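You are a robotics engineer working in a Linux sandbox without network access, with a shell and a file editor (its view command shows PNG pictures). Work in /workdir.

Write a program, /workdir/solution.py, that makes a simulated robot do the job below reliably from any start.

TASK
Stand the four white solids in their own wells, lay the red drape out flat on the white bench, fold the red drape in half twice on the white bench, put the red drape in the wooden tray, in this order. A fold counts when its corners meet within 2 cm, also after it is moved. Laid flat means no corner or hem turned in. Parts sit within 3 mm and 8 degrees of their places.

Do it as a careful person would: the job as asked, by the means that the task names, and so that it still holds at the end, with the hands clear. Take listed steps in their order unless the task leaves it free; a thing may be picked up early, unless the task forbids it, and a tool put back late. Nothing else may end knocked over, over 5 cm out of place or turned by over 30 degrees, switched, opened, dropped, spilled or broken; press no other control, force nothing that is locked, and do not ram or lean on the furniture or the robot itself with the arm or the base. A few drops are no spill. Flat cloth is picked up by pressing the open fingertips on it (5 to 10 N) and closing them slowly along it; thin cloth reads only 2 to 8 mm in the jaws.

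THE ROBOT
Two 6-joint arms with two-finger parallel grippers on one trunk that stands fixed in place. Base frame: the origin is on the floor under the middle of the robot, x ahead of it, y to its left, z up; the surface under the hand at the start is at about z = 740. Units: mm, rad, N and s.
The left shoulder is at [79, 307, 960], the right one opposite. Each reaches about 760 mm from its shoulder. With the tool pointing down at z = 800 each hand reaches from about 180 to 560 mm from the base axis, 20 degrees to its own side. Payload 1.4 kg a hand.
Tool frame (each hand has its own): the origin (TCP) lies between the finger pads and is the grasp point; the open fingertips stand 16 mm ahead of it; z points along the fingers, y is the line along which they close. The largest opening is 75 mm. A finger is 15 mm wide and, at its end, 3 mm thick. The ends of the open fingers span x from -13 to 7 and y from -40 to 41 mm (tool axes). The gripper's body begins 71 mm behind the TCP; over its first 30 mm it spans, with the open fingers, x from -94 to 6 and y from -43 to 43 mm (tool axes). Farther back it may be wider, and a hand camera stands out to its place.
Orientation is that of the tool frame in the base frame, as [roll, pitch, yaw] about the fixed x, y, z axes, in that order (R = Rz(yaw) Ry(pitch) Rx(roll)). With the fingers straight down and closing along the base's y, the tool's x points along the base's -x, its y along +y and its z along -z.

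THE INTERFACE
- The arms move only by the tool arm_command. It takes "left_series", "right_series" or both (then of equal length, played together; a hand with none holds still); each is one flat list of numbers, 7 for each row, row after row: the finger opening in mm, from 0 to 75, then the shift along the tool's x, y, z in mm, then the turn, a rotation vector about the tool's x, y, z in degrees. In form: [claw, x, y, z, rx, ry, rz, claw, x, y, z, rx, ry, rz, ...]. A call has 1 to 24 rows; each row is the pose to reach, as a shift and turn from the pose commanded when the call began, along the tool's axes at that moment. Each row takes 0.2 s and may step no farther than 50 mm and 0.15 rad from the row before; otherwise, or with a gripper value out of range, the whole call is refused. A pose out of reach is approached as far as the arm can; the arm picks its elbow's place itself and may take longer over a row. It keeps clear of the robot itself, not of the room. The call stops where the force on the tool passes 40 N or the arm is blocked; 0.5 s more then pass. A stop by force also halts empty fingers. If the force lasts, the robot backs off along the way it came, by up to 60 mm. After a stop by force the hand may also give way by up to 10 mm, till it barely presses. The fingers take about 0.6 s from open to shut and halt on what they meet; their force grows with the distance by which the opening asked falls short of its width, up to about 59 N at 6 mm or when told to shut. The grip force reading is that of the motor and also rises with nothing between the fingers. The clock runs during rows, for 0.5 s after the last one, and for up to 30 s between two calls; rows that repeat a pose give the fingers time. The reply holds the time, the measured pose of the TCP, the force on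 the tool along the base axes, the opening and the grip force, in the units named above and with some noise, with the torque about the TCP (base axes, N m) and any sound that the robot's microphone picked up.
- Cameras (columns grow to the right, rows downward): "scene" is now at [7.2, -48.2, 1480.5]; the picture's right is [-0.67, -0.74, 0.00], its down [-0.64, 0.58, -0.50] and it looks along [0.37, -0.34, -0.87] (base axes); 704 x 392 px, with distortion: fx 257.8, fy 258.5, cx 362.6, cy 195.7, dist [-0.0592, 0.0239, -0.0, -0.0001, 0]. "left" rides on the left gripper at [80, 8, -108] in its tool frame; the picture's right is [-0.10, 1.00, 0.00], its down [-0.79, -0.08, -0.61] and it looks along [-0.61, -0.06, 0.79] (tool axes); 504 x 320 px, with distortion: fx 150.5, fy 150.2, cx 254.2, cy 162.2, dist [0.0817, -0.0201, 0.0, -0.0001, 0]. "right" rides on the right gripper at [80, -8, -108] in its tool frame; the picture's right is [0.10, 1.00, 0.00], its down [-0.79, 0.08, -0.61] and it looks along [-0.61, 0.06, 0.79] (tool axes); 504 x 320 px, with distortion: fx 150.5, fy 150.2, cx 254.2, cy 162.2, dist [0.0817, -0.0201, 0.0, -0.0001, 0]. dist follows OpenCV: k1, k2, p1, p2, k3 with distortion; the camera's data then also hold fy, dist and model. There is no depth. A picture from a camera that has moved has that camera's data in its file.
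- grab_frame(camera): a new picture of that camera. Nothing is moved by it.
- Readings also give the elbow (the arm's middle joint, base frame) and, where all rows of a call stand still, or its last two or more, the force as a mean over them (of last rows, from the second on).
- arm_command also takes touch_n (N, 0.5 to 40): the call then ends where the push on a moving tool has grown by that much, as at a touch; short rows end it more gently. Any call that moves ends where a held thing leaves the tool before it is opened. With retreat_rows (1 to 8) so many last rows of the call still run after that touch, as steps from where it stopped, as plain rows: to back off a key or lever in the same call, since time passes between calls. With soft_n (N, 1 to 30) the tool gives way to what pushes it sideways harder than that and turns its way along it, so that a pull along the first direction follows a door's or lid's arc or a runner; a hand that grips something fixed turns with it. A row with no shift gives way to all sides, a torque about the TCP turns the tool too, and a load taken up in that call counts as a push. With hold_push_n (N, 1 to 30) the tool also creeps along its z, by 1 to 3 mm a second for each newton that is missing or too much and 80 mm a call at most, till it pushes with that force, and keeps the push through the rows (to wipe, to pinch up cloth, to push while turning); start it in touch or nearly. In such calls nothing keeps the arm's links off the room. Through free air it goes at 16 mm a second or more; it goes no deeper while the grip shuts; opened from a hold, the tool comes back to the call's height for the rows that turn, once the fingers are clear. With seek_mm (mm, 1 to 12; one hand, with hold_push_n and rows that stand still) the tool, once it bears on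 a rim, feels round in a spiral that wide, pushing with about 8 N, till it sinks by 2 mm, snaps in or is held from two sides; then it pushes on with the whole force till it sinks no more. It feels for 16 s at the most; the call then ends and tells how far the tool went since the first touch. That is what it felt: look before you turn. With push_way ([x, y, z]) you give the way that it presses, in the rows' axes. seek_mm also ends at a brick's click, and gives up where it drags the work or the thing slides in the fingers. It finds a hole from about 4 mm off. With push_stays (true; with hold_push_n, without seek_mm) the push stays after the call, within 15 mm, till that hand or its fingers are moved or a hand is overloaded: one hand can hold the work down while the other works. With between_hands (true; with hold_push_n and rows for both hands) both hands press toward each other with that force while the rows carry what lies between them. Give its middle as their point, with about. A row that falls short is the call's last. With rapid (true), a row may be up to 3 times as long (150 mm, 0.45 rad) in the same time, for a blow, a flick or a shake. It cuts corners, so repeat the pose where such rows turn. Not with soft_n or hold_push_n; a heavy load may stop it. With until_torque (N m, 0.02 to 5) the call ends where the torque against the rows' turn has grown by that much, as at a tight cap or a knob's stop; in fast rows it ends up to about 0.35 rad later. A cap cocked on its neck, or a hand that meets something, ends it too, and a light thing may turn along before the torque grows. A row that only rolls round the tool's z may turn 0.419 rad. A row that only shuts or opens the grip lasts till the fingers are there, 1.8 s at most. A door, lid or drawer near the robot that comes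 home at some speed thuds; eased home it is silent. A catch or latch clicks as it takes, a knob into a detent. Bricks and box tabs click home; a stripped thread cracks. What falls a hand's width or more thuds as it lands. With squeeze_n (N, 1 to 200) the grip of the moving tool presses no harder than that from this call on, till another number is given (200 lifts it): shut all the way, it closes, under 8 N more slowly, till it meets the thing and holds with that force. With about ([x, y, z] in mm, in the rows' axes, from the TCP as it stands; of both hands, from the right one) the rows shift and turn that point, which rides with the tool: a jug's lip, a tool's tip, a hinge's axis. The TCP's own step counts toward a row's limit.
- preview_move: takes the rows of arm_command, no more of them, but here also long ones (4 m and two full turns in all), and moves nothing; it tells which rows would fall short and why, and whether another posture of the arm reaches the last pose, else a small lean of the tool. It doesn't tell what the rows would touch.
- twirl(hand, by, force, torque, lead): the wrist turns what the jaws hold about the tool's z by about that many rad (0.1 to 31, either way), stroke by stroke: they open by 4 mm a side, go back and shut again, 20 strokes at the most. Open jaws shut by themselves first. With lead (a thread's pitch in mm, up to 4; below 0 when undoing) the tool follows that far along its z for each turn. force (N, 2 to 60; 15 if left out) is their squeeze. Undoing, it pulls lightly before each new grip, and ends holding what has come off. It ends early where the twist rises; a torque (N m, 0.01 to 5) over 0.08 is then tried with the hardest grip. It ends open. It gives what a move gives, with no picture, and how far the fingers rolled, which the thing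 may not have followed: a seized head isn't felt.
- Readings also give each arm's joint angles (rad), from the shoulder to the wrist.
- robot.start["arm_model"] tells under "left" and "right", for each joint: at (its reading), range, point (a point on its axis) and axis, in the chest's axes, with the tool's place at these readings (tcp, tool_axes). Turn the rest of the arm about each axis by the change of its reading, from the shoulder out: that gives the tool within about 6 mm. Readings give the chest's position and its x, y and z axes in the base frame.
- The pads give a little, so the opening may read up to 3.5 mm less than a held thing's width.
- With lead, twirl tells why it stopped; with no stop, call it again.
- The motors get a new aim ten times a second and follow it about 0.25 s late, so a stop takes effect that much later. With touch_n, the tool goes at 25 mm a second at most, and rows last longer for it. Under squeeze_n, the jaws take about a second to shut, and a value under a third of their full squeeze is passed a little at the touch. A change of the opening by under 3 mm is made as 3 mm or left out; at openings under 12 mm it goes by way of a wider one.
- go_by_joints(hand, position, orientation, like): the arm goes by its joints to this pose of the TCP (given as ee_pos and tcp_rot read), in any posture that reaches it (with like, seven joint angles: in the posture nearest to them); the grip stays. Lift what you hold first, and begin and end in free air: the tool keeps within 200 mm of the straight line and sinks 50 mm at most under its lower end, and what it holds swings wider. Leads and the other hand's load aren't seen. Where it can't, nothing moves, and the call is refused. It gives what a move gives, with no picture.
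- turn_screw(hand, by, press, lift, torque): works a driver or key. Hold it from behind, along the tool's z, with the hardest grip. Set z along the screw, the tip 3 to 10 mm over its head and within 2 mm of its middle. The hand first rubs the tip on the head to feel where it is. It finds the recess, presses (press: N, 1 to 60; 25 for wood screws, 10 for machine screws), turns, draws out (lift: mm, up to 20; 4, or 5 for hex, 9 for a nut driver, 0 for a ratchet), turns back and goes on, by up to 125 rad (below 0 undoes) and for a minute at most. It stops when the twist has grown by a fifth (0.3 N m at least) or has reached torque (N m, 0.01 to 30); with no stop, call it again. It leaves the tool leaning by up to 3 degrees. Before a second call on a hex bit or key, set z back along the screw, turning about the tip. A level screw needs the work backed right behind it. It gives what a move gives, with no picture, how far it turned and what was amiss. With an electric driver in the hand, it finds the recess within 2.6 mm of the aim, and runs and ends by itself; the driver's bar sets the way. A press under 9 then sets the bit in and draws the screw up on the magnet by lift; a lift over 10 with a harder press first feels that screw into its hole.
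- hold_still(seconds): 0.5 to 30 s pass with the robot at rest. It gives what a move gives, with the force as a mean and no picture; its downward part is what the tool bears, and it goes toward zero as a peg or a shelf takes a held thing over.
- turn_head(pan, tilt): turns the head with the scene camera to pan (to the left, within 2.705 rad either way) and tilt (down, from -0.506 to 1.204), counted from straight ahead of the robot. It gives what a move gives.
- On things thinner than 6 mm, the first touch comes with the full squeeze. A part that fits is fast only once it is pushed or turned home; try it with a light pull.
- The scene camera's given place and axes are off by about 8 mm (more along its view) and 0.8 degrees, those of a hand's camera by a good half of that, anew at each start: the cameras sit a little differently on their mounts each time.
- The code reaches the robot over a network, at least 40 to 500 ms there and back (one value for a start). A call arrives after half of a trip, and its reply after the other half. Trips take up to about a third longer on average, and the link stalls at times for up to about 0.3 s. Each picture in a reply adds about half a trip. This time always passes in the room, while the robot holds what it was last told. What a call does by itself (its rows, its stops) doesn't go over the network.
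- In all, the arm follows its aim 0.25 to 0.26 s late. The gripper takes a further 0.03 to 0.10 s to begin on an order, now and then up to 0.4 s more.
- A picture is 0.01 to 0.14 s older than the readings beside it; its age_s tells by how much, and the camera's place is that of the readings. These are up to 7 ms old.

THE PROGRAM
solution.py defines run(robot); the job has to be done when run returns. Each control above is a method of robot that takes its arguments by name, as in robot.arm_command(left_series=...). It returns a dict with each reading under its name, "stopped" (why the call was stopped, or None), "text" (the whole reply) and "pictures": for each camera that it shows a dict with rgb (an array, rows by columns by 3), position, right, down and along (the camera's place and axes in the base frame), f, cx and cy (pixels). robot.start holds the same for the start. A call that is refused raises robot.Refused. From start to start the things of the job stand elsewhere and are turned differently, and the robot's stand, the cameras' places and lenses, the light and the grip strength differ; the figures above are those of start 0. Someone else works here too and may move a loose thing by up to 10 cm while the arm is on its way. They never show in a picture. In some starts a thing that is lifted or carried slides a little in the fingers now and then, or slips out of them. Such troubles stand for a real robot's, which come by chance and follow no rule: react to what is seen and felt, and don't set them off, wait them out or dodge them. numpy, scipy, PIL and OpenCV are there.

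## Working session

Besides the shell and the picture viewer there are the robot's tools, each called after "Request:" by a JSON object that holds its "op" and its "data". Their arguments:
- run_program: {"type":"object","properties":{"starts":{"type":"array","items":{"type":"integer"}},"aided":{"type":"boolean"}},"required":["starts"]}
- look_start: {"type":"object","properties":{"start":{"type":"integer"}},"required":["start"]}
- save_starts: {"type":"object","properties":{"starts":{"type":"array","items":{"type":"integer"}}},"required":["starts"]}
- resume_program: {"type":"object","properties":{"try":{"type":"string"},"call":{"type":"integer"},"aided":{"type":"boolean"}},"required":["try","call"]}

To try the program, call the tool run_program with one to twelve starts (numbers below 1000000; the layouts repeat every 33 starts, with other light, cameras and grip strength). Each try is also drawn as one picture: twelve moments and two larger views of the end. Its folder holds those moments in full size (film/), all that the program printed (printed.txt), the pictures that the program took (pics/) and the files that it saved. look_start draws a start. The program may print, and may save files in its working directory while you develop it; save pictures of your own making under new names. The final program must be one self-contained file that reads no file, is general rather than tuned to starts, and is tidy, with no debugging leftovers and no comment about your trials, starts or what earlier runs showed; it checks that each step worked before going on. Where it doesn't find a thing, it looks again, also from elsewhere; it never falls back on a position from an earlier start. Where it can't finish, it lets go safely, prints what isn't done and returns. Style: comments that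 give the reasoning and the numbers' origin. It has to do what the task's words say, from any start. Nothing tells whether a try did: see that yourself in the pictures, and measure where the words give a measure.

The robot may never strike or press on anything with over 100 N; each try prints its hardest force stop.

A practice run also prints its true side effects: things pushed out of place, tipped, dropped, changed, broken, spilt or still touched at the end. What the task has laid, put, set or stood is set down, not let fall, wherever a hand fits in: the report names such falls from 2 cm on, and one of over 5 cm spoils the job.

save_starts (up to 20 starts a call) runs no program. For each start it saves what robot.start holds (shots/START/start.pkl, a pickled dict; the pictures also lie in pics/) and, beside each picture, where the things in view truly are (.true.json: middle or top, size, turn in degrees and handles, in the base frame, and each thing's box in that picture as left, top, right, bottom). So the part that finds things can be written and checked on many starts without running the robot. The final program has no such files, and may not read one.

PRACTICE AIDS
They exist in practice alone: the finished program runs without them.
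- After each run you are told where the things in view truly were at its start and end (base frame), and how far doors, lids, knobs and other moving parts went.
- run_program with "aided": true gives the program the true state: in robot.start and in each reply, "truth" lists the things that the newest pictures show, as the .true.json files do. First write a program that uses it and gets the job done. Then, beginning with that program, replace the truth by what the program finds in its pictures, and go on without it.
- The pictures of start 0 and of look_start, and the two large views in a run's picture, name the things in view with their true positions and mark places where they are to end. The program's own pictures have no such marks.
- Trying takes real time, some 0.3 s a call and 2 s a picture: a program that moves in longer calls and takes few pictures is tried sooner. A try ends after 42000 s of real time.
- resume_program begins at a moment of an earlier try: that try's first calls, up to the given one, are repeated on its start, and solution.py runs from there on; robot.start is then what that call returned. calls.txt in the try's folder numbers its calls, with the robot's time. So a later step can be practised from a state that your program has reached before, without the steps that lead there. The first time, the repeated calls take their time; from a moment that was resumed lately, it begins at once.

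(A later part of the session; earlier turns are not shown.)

View /workdir/v/b.png

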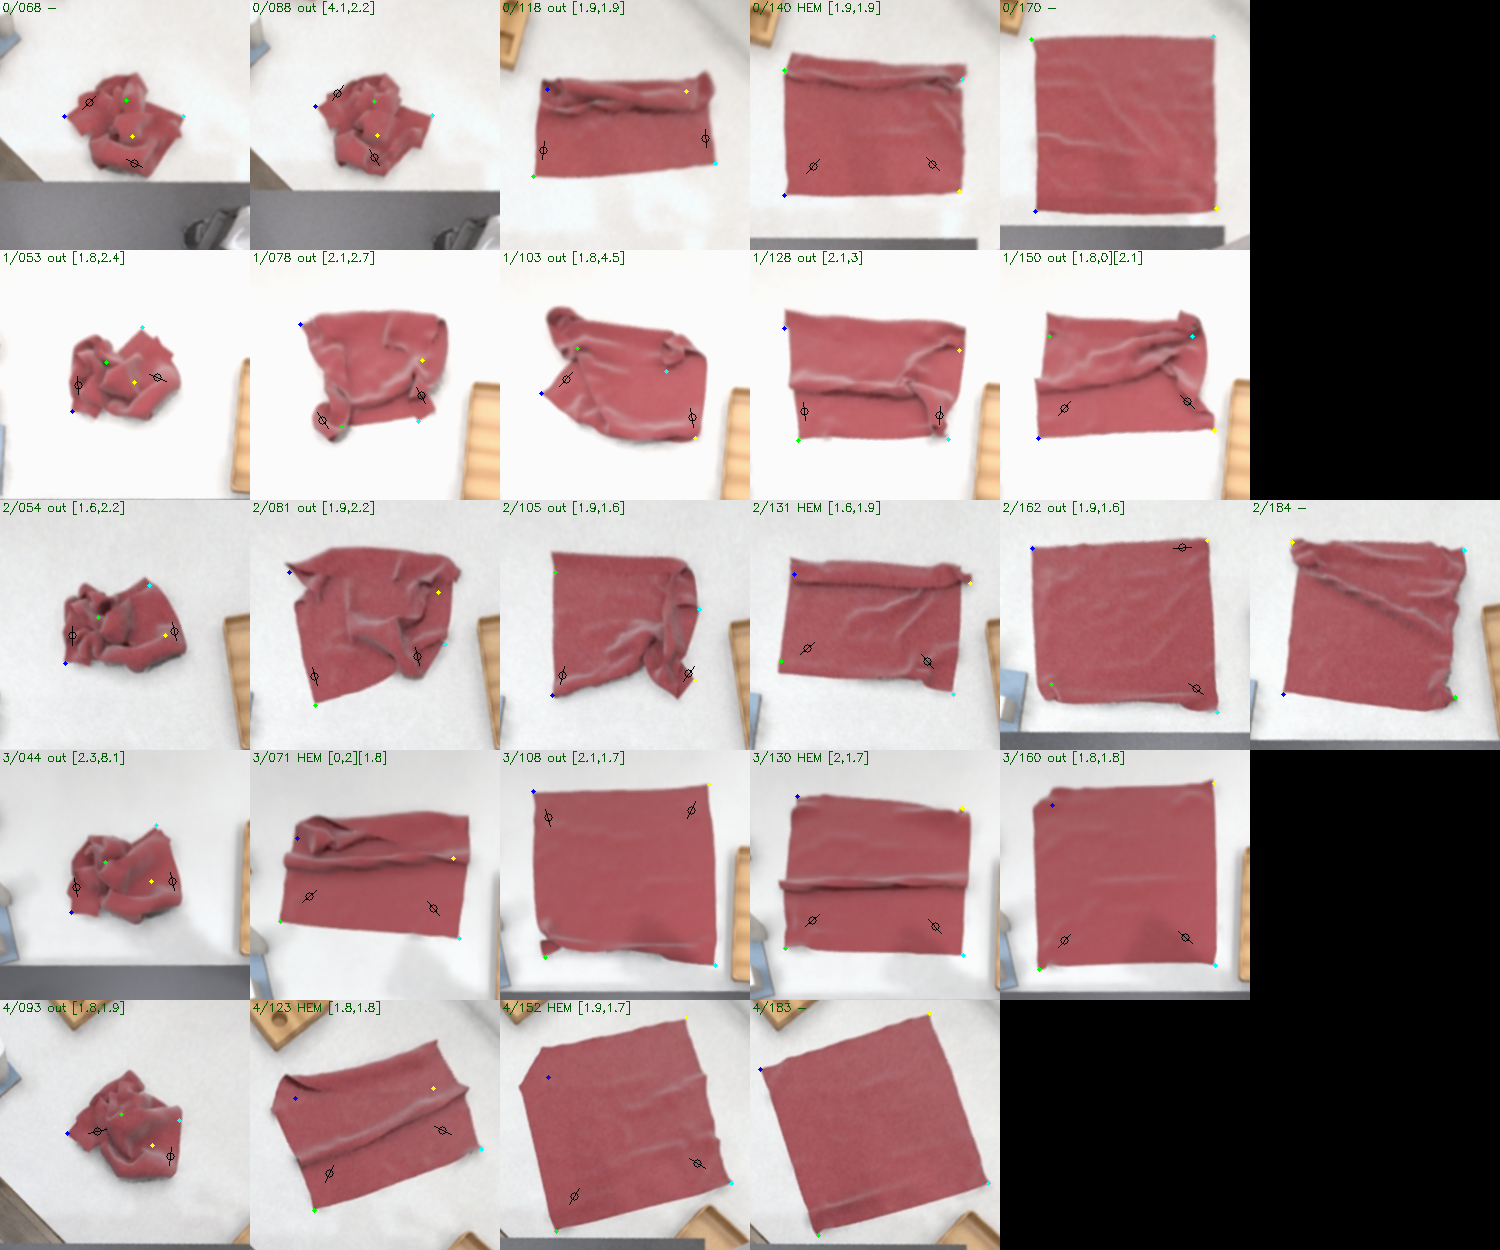

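View /workdir/v/a.png

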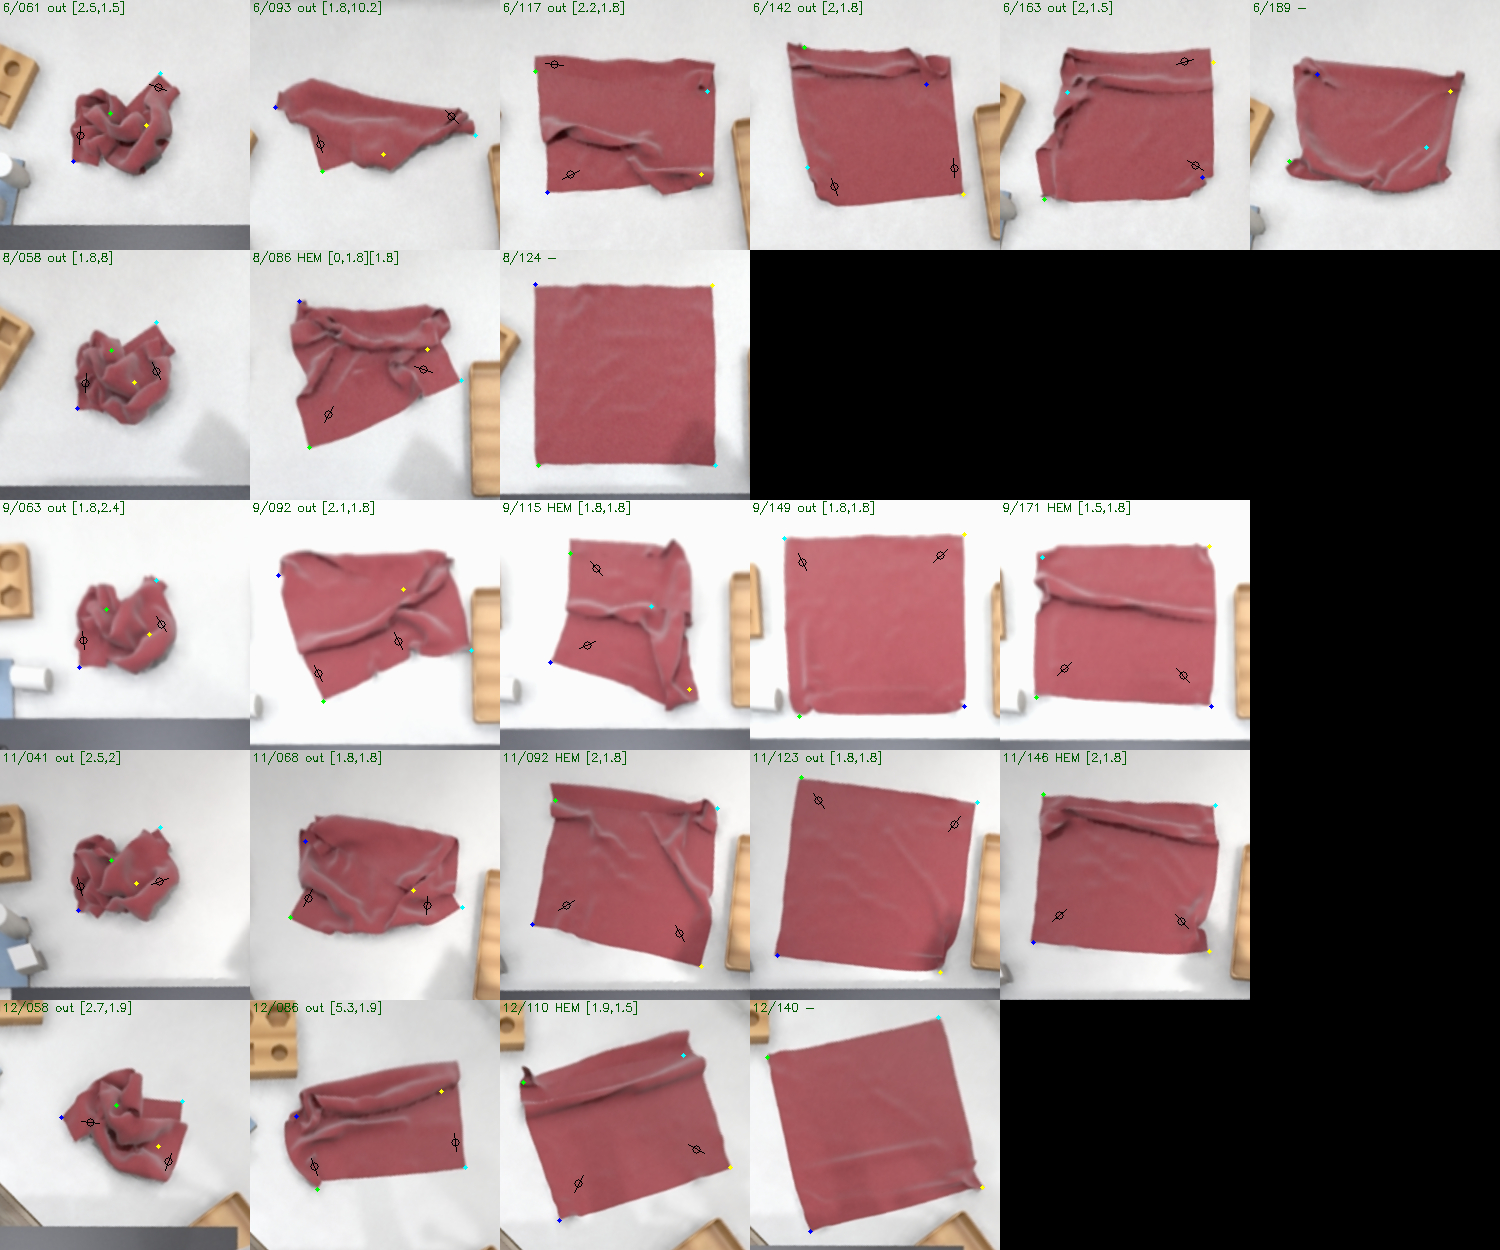

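```bash
cd /workdir; for s in 0 4 8 12; do echo == $s; sed -n '/RESULT flat/,$p' runs/147_start$s/log.txt | grep -v "refind\|offset\|^ *File\|~~\|^    [a-z]" | cut -c1-170 | head -48; done
```

```text
== 0
RESULT flat [371. 391. 373. 394.] z [1. 2. 1. 1.] top 16.0 open 0.96 call 170 real 1556
   quad [ 407.6 -293.5] len [376.  389.4 376.1 387.7] blunt [4.8 3.2 8.1 1.3] waves [3.9 5.5 2.9 6.9] area 0.951
T before x 184,-187,-179,194 y 204,192,-199,-190 z 1,2,1,1 top 16 
   agreement 1.00 left [ 434.  -115.5] [-90.  25.] 0.37 MiddlePleat
   agreement 1.00 right [ 431.2 -472. ] [-90.   0.] 0.42 MiddlePleat
   touch [ 0.3 -3.3  5.5] [-1.9  1.   0.6]
   misses [1.6 3.2]
T shut x 161,-183,-150,188 y 211,178,-211,-185 z 1,2,1,1 top 20 tip 0,176,9 w2.2 tip -3,-175,1 w1.9 
   stretch 381 360
T hang x 167,140,158,175 y 208,162,-220,-184 z 41,9,62,29 top 219 tip 148,178,205 w2.2 tip 150,-182,206 w1.9 
   quad [ 404.7 -178.6] len [191.6 399.7 223.9 338.2] blunt [31.7  0.3 12.1  0.2] waves [ 2.2  7.7 73.4 12.2] area 0.511
T folded x 64,98,26,77 y 202,155,-230,-195 z 1,1,12,1 top 17 
RESULT fold1 [58. 63.] z [ 1.  1. 12.  1.] top 17.0 open 0.53 call 198 real 1886
   quad [ 404.5 -177.4] len [191.4 400.1 225.8 332.8] blunt [31.1  0.6 12.8  0.2] waves [ 1.8  7.9 76.8 13.5] area 0.511
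   turned [ 420.  -237.4] 20
   agreement 1.00 left [415.2 -52.9] [-45.  15.] 0.43 Dab
   agreement 1.00 right [ 393.8 -301.9] [0. 0.] 0.45 Dab
DONE 2 calls 205
Traceback (most recent call last):
TimeoutError: dev limit

real 1901 cpu 43
== 4
RESULT flat [381. 384. 388. 385.] z [1. 1. 1. 9.] top 13.0 open 0.97 call 183 real 1455
   quad [ 450.6 -303.9] len [378.6 392.2 397.7 380.2] blunt [4.4 0.2 4.2 6.3] waves [2.3 3.5 6.2 4.3] area 0.967
T before x -196,185,194,-194 y 183,198,-186,-202 z 1,1,1,9 top 13 
   agreement 1.00 left [ 423.3 -127.1] [-73.  25.] 0.38 MiddlePleat
   agreement 1.00 right [ 525.8 -466.1] [-73.   5.] 0.42 MiddlePleat
   touch [-1.2 -1.   1.3] [-0.8 -0.1  0.3]
   misses [2.3 2.4]
T shut x -181,157,173,-180 y 192,204,-186,-199 z 1,1,1,9 top 24 tip -3,180,5 w1.8 tip -1,-176,2 w1.8 
   stretch 378 360
T hang x 140,145,160,139 y 188,200,-186,-202 z 20,48,35,25 top 224 tip 148,181,207 w1.8 tip 151,-179,204 w1.8 
   lack 0.01 [-2. 31.  3.  0.  0.  0.]
   lack 0.03 [ 7. 49. -4. -1.  3. -0.]
   quad [ 397.  -220.5] len [192.7 392.  196.6 404.5] blunt [11.7  2.3  3.3  4. ] waves [5.2 4.  2.1 3.7] area 0.496
T folded x 77,55,66,67 y 184,197,-193,-209 z 5,1,6,1 top 17 
RESULT fold1 [17. 26.] z [5. 1. 6. 1.] top 17.0 open 0.51 call 211 real 1691
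   quad [ 397.1 -220.7] len [192.4 392.2 196.4 404.8] blunt [11.4  1.5  3.7  4.1] waves [5.  3.5 2.1 3.7] area 0.496
   turned [ 440.  -220.7] 30
   agreement 0.99 left [367.9 -99.1] [-45.  15.] 0.43 Dab
   agreement 0.99 right [ 426.2 -342.2] [-0.  0.] 0.45 Dab
   touch [0.5 0.7 1.4] [-3.9  0.2 -1.5]
   quad [ 465.7 -246.6] len [396.4 196.8 398.2 190.9] blunt [ 0.1  4.1  2.9 10.2] waves [2.5 2.  1.8 6.5] area 0.495
   packet [ 390. -140.] 15
T before x 186,200,-184,-199 y -103,-81,-90,-92 z 5,1,6,1 top 17 tip 214,861,224 w0.0 tip -511,220,225 w0.0 
   agreement 0.93 left [ 421.5 -174.3] [-41.  45.] 0.26 MiddlePleat
   agreement 1.00 right [ 537.6 -276.8] [-41.   0.] 0.43 MiddlePleat
   touch [-2.1 -0.5  0.3] [ 1.3 -1.8  1.8]
   misses [1.5 1.6]
DONE 2 calls 242
Traceback (most recent call last):
TimeoutError: dev limit

real 1940 cpu 21
== 8
RESULT flat [391. 384. 388. 382.] z [1. 1. 4. 1.] top 10.0 open 0.95 call 124 real 1075
   quad [441.4 160.4] len [385.9 388.9 381.7 382.6] blunt [ 0.6  4.1 -0.4  0.4] waves [1.9 3.4 6.  7.9] area 0.966
T before x -194,197,196,-192 y 185,193,-191,-197 z 1,1,4,1 top 10 
   agreement 1.00 left [466.6 337.3] [90.  0.] 0.41 MiddlePleat
   agreement 1.00 right [466.1 -16.5] [90.  0.] 0.42 MiddlePleat
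   touch [-0.3  1.5  2.2] [-0.4  0.2  1.4]
   misses [1.3 1.2]
T shut x -179,182,172,-181 y 190,192,-198,-197 z 1,1,4,1 top 23 tip -2,179,1 w1.8 tip -3,-179,5 w1.8 
   stretch 402 369
T hang x 161,164,162,132 y 175,182,-197,-200 z 18,21,38,36 top 230 tip 147,184,201 w1.8 tip 149,-185,216 w1.8 
   lack 0.01 [ 0.  2. -0.  7. 38. -1.]
   quad [390.4 121.2] len [195.1 399.6 187.8 393.8] blunt [-0.3  3.5  3.   2.3] waves [1.2 5.  3.4 7.3] area 0.489
T folded x 71,70,69,69 y 189,196,-191,-197 z 3,4,5,1 top 12 
RESULT fold1 [7. 7.] z [3. 4. 5. 1.] top 12.0 open 0.5 call 153 real 1326
   quad [390.5 121.4] len [195.4 399.4 187.7 393.6] blunt [0.2 3.2 3.1 2.6] waves [0.9 5.3 2.9 6.8] area 0.489
   turned [420.  141.4] 20
   agreement 1.00 left [400.3 246. ] [-0.  0.] 0.45 Dab
   agreement 0.99 right [380.7  -3.3] [45.  0.] 0.45 Dab
   touch [-2.7  0.9  1.7] [0.5 0.6 0.8]
   quad [416.7 134.2] len [397.9 192.  394.9 195.3] blunt [3.1 4.8 1.8 1.7] waves [2.3 2.6 4.3 1.6] area 0.495
   packet [380.  20.] 0
T before x 194,200,-187,-194 y -101,-100,-98,-99 z 3,4,5,1 top 11 tip -252,513,225 w0.0 tip -682,-348,226 w0.0 
   agreement 1.00 left [403.4 217.7] [-64.   5.] 0.42 MiddlePleat
   agreement 1.00 right [471.7  79. ] [-64. -25.] 0.34 MiddlePleat
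   touch [-2.4  1.4  1.6] [0.9 0.2 1.8]
   misses [2.9 1.4]
T shut x 169,174,-164,-182 y -108,-107,-105,-98 z 3,3,4,1 top 24 tip -1,84,3 w2.1 tip -4,-73,6 w3.5 
   stretch 179 161
T hang x 158,158,122,130 y -100,-97,-110,-99 z 18,18,38,14 top 220 tip 148,79,201 w2.1 tip 145,-81,202 w3.1 WORST 43
   lack 0.01 [ -6.  25.   8. -11.  30.  15.]
   lack 0.07 [ -0.  46.   1. -28.  28.  44.]
   quad [357.3  12.2] len [198.4 199.3 205.8 190.5] blunt [ 1.3  2.5  7.4 -1.4] waves [ 0.7  3.9 19.2  3.6] area 0.259
T folded x 72,74,38,74 y -107,-105,-122,-107 z 4,5,1,1 top 24 WORST 40
RESULT fold2 40 z [4. 5. 1. 1.] top 24.0 open 0.27 call 196 real 1798
   quad [357.3  11.8] len [198.1 200.  205.8 192.3] blunt [ 0.9  2.6  7.7 -0.2] waves [ 0.9  3.9 17.1  3.7] area 0.260
T stow x 95,97,61,97 y 165,167,151,165 z 4,5,1,1 top 24 WORST 40
   beyond 366 ahead -296 aside 265 turn -0.02
   berth [345. -25.] [641.1   0.9] 5 [0. 0.]
   agreement 1.00 right [331.1  37.9] [45.  0.] 0.45 Spread
   touch [-0.5 -0.8  1.4]
   slid [-2.9  2.7  0.6] [-8.3 -3.1  6. ] [0.1 0.2 0.4]
DONE 3 calls 209
Traceback (most recent call last):
TimeoutError: dev limit

real 1904 cpu 23
== 12
RESULT flat [387. 382. 380. 379.] z [10.  3.  7.  1.] top 15.0 open 0.96 call 140 real 1215
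   quad [ 453.  -312.5] len [390.7 381.  374.1 392.4] blunt [ 4.8  3.8 -4.8  7.2] waves [6.  5.2 5.3 2.7] area 0.963
T before x 191,-197,-190,190 y 191,186,-195,-188 z 10,3,7,1 top 15 
   agreement 1.00 left [ 436.8 -134.2] [-77.  30.] 0.35 MiddlePleat
   agreement 0.99 right [ 517.9 -479.3] [-77.   5.] 0.42 MiddlePleat
   touch [ 0.7 -2.6  0.9] [-1.9  0.6 -0.5]
   misses [0.8 2.9]
T shut x 171,-184,-173,181 y 201,182,-201,-184 z 10,3,6,1 top 18 tip -3,179,4 w2.3 tip 0,-177,2 w1.9 
   stretch 379 365
T hang x 165,141,138,167 y 194,185,-196,-185 z 24,23,28,25 top 219 tip 150,183,205 w2.3 tip 149,-181,203 w1.9 
   lack 0.00 [ 0. 30.  2.  0.  0.  0.]
   lack 0.01 [ 1. 39. -2.  0.  0.  0.]
   lack 0.07 [16. 75. -7. -0.  1.  0.]
   quad [ 397.4 -213.8] len [194.4 402.1 193.9 394.2] blunt [3.6 2.8 1.  3.2] waves [1.4 1.3 2.1 2.1] area 0.493
T folded x 72,70,66,74 y 197,185,-198,-189 z 11,1,1,2 top 15 
RESULT fold1 [12. 16.] z [11.  1.  1.  2.] top 15.0 open 0.5 call 168 real 1481
   quad [ 397.4 -213.9] len [194.4 402.7 193.8 394.5] blunt [3.  2.2 1.1 3.3] waves [1.3 1.4 2.5 1.9] area 0.493
   turned [ 440.  -213.9] 30
   agreement 1.00 left [366.9 -92.7] [-45.  15.] 0.43 Dab
   agreement 0.99 right [ 427.9 -335.1] [-0.  0.] 0.45 Dab
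   touch [-1.6  3.3  0.2] [-3.2 -0.3  0.2]
   quad [ 440.2 -219.5] len [403.3 194.4 401.4 193.9] blunt [0.8 1.5 4.4 3.7] waves [2.  1.9 3.3 3.5] area 0.494
   packet [ 390. -140.] 10
T before x 192,180,-203,-193 y -95,-93,-86,-93 z 10,1,1,2 top 14 tip -17,848,221 w0.0 tip -546,40,223 w0.0 
   agreement 1.00 left [ 417.  -137.8] [-57.  25.] 0.39 MiddlePleat
   agreement 0.99 right [ 501.5 -268. ] [-57. -10.] 0.41 MiddlePleat
   touch [ 1.7 -0.7  0.9] [-2.5  2.6  0.4]
   misses [-0.2  1.4]
T shut x 172,165,-192,-178 y -93,-92,-80,-90 z 10,1,1,3 top 28 tip 1,79,7 w1.9 tip -2,-68,3 w1.9 
   stretch 179 153
T hang x 169,127,52,121 y -87,35,43,-84 z 31,1,1,31 top 223 tip 149,80,206 w1.9 tip 150,-74,204 w1.9 
   lack 0.01 [-6. 36. -0.  2. 11.  3.]
   lack 0.07 [ 4. 49. -6.  0. 25.  5.]
DONE 2 calls 208
Traceback (most recent call last):
TimeoutError: dev limit

real 1913 cpu 23
```

```bash
cd /workdir && for s in 0 2 3 4 8 9 11 12; do echo == $s; grep -A22 "DiagonalPleat" runs/147_start$s/log.txt | grep "widths\|stretch\|^T set\|^T opened\|tauten\|^T hang" | sed 's/array//g' | cut -c1-150; done | head -90
```

```text
== 0
   widths [1.9, 1.9] call 152
   stretch 292 272
T hang x 253,205,221,211 y 204,123,-111,-176 z 55,329,352,37 top 393 tip 208,132,369 w1.9 tip 207,-130,371 w1.9 
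T set x 313,21,24,343 y 211,145,-148,-181 z 1,1,0,1 top 30 tip 39,124,6 w1.9 tip 34,-127,0 w1.9 
T opened x 310,-61,-51,317 y 199,180,-190,-195 z 1,3,0,1 top 28 tip -23,147,9 w57.4 tip -24,-150,3 w57.7 
   tauten 22 (([-3. ,  4.8,  5.9]), ([ 1.2, -6.4,  8.7])) (([ -1.9, -11.3,   0.5]), ([0. , 5.1, 9.5]))
== 2
   widths [1.6, 1.9] call 143
   stretch 326 301
T hang x 302,319,291,278 y 141,159,-147,-117 z 346,73,33,322 top 382 tip 288,146,367 w1.6 tip 288,-147,360 w1.9 
T set x 48,315,356,14 y 143,209,-168,-168 z 1,1,1,6 top 32 tip 32,140,1 w1.3 tip 38,-139,9 w1.9 
T opened x -25,259,305,-48 y 179,243,-134,-185 z 1,1,1,22 top 22 tip -22,157,3 w57.3 tip -17,-158,8 w57.6 
   tauten 9 (([-2.5, -1.7,  0.7]), ([-2.8, -8.2,  8.4])) (([3.4, 4.6, 6. ]), ([3. , 7.4, 6.4]))
== 3
   widths [0, 2] call 83
   widths [1.8] call 89
   stretch 315 285
T hang x 285,325,326,303 y 158,193,-170,-111 z 342,51,33,351 top 392 tip 310,138,363 w1.8 tip 308,-139,366 w2.0 
T set x 30,348,369,12 y 155,202,-180,-161 z 28,1,2,1 top 28 tip 34,131,3 w1.8 tip 34,-136,-1 w2.0 
T opened x -12,324,331,-66 y 173,183,-201,-202 z 2,1,2,11 top 25 tip -1,143,6 w56.9 tip -26,-164,1 w57.3 
   tauten 19 (([15.5, -6.9,  3.5]), ([ 5. , -6.1,  2.3])) (([ -7.2, -17.6,  -1.4]), ([2.1, 5.4, 5.6]))
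   widths [2, 1.7] call 142
   stretch 297 280
T hang x 323,342,315,301 y 110,178,-165,-112 z 354,53,32,343 top 388 tip 308,135,372 w1.8 tip 310,-138,360 w2.0 
T set x 24,322,363,15 y 152,156,-192,-158 z 0,2,15,1 top 26 tip 35,129,2 w1.7 tip 36,-134,-1 w1.8 
T opened x -62,282,330,-65 y 181,157,-194,-200 z 0,2,15,1 top 15 tip -18,145,6 w57.6 tip -24,-162,1 w57.5 
   tauten 9 (([ 1.8, -3.7,  3.3]), ([ 2.5, -6.7,  6.8])) (([-3.9, -8.2, -0.3]), ([1. , 6.8, 4.9]))
   widths [1.8, 1.8] call 171
   stretch 294 279
T hang x 198,220,236,206 y 109,172,-178,-124 z 380,59,23,328 top 388 tip 210,138,372 w1.8 tip 210,-138,357 w2.0 
== 4
   widths [1.8, 1.8] call 135
   stretch 298 282
T hang x 230,208,244,227 y 118,173,-184,-126 z 347,52,47,324 top 393 tip 229,141,365 w1.8 tip 229,-138,366 w1.9 
T set x 7,281,292,1 y 120,100,-225,-164 z 1,1,1,8 top 23 tip 37,131,0 w1.8 tip 33,-134,-2 w1.8 
T opened x -79,250,296,-71 y 180,118,-204,-204 z 1,1,1,7 top 15 tip -26,157,2 w57.6 tip -21,-158,1 w57.8 
   tauten 9 (([-6.4,  3.8, -0.6]), ([ 3.1, -7.8,  3.6])) (([ 0.9, -5.5, -1.1]), ([-4.2,  8. ,  6.4]))
   widths [1.9, 1.7] call 164
   stretch 311 293
T hang x 209,205,241,238 y 132,162,-170,-131 z 350,36,25,334 top 378 tip 229,145,358 w1.9 tip 229,-142,365 w1.7 
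T set x 12,355,361,9 y 136,205,-180,-161 z 1,1,1,3 top 24 tip 35,137,0 w1.9 tip 32,-136,-2 w1.7 
T opened x -68,309,331,-58 y 178,215,-170,-200 z 1,1,1,14 top 14 tip -25,162,2 w57.8 tip -21,-159,2 w57.7 
   tauten 7 (([-4.4,  3.5, -0.7]), ([ 2. , -6.6,  5.9])) (([-1.1, -0. , -0.6]), ([-4.8,  8.8,  9.6]))
== 8
   widths [0, 1.8] call 98
   widths [1.8] call 104
   stretch 296 276
T hang x 328,336,330,317 y 77,146,-142,-123 z 321,43,22,332 top 379 tip 310,130,367 w1.8 tip 308,-136,364 w1.8 
T set x 24,340,384,16 y 108,233,-144,-156 z 0,1,4,1 top 19 tip 32,127,2 w1.8 tip 36,-130,0 w1.8 
T opened x -50,297,329,-55 y 147,228,-156,-200 z 0,1,4,1 top 14 tip -24,142,3 w57.0 tip -22,-152,2 w57.4 
   tauten 8 (([-4. , -5.6,  1.2]), ([-4.6, -6.7,  9.1])) (([-0.6, -2. ,  0. ]), ([1.6, 7.5, 3.6]))
== 9
   widths [1.8, 1.8] call 127
   stretch 279 254
T hang x 270,281,310,305 y 92,-98,-168,137 z 328,352,40,13 top 397 tip 289,124,361 w1.8 tip 286,-124,373 w1.8 
T set x -6,29,352,351 y 103,-135,-179,206 z 19,1,1,1 top 36 tip 33,116,4 w1.5 tip 34,-115,3 w1.8 
T opened x -67,-47,324,316 y 148,-179,-183,206 z 15,0,1,1 top 17 tip -25,136,2 w58.2 tip -23,-144,4 w57.6 
   tauten 21 (([-5.8,  2.7, -0.4]), ([ 3.5, -4.3,  5.6])) (([ -3.6, -12.4,   1.4]), ([2.1, 4.2, 6.4]))
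   widths [1.5, 1.8] call 182
   stretch 317 287
T hang x 308,299,350,308 y 97,-111,-165,158 z 338,348,35,27 top 392 tip 310,139,359 w1.8 tip 306,-140,364 w1.8 
T set x -8,12,357,356 y 140,-158,-197,184 z 6,6,9,1 top 25 tip 33,135,0 w1.5 tip 36,-135,2 w1.8 
T opened x -76,-61,328,315 y 194,-200,-185,195 z 3,12,9,1 top 12 tip -26,153,2 w57.6 tip -21,-160,4 w57.6 
   tauten 9 (([-5.6,  0.9, -0.3]), ([ 2.4, -6. ,  3.9])) (([-0.1, -2.8,  1.7]), ([1.4, 6.3, 6.3]))
== 11
   widths [2, 1.8] call 104
   stretch 313 283
T hang x 302,301,272,311 y 183,121,-96,-191 z 29,336,361,44 top 389 tip 291,136,368 w2.0 tip 286,-136,375 w1.8 
T set x 371,16,-1,367 y 198,155,-136,-189 z 1,9,16,1 top 27 tip 32,129,-2 w2.0 tip 38,-133,6 w1.5 
T opened x 325,-55,-73,299 y 160,187,-171,-225 z 1,17,17,1 top 17 tip -26,146,2 w57.5 tip -17,-150,8 w57.5 
   tauten 7 (([-6.9, -6.1, -0.2]), ([-3.9, -7.3, 10.5])) (([4.7, 3. , 5.6]), ([2. , 8. , 5.7]))
   widths [2, 1.8] call 158
   stretch 320 292
T hang x 312,307,252,308 y 185,120,-112,-180 z 47,343,356,48 top 387 tip 291,141,369 w2.0 tip 285,-140,377 w1.8 
T set x 351,7,-8,343 y 170,154,-133,-213 z 3,2,2,2 top 23 tip 30,132,-2 w2.0 tip 38,-133,6 w1.8 
T opened x 320,-64,-77,315 y 175,190,-202,-208 z 3,12,11,3 top 13 tip -26,151,2 w57.5 tip -17,-155,7 w57.8 
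== 12
   widths [1.9, 1.5] call 122
   stretch 305 290
T hang x 226,189,219,240 y 153,125,-148,-201 z 22,352,334,59 top 408 tip 214,144,363 w1.9 tip 211,-143,375 w1.5 
T set x 349,11,24,323 y 166,155,-169,-200 z 14,4,16,1 top 25 tip 37,135,2 w1.9 tip 33,-137,-1 w1.5 
T opened x 324,-67,-51,313 y 175,183,-204,-204 z 10,2,18,1 top 18 tip -24,150,5 w57.4 tip -24,-151,2 w58.1 
   tauten 14 (([-1.3, -2.5,  1.7]), ([ 3. , -9.2,  3.9])) (([-4.9,  2.1,  0.2]), ([-3.5,  8.2,  8.8]))
```

```bash
cd /workdir; wc -l src/*
```

```text
    79 src/00_head.py
   124 src/10_kin.py
   312 src/20_motion.py
   150 src/30_view.py
   189 src/35_body.py
   117 src/40_calib.py
   164 src/45_find_solids.py
   289 src/50_cell.py
   314 src/60_solids.py
    91 src/65_room.py
   164 src/70_see_drape.py
   513 src/75_hands.py
   214 src/80_spread.py
   137 src/85_fold.py
   114 src/88_stow.py
    83 src/90_job.py
   100 src/x_dev.py
     8 src/x_drape.py
     7 src/x_full.py
    19 src/x_job.py
     6 src/x_run.py
  3194 total
```

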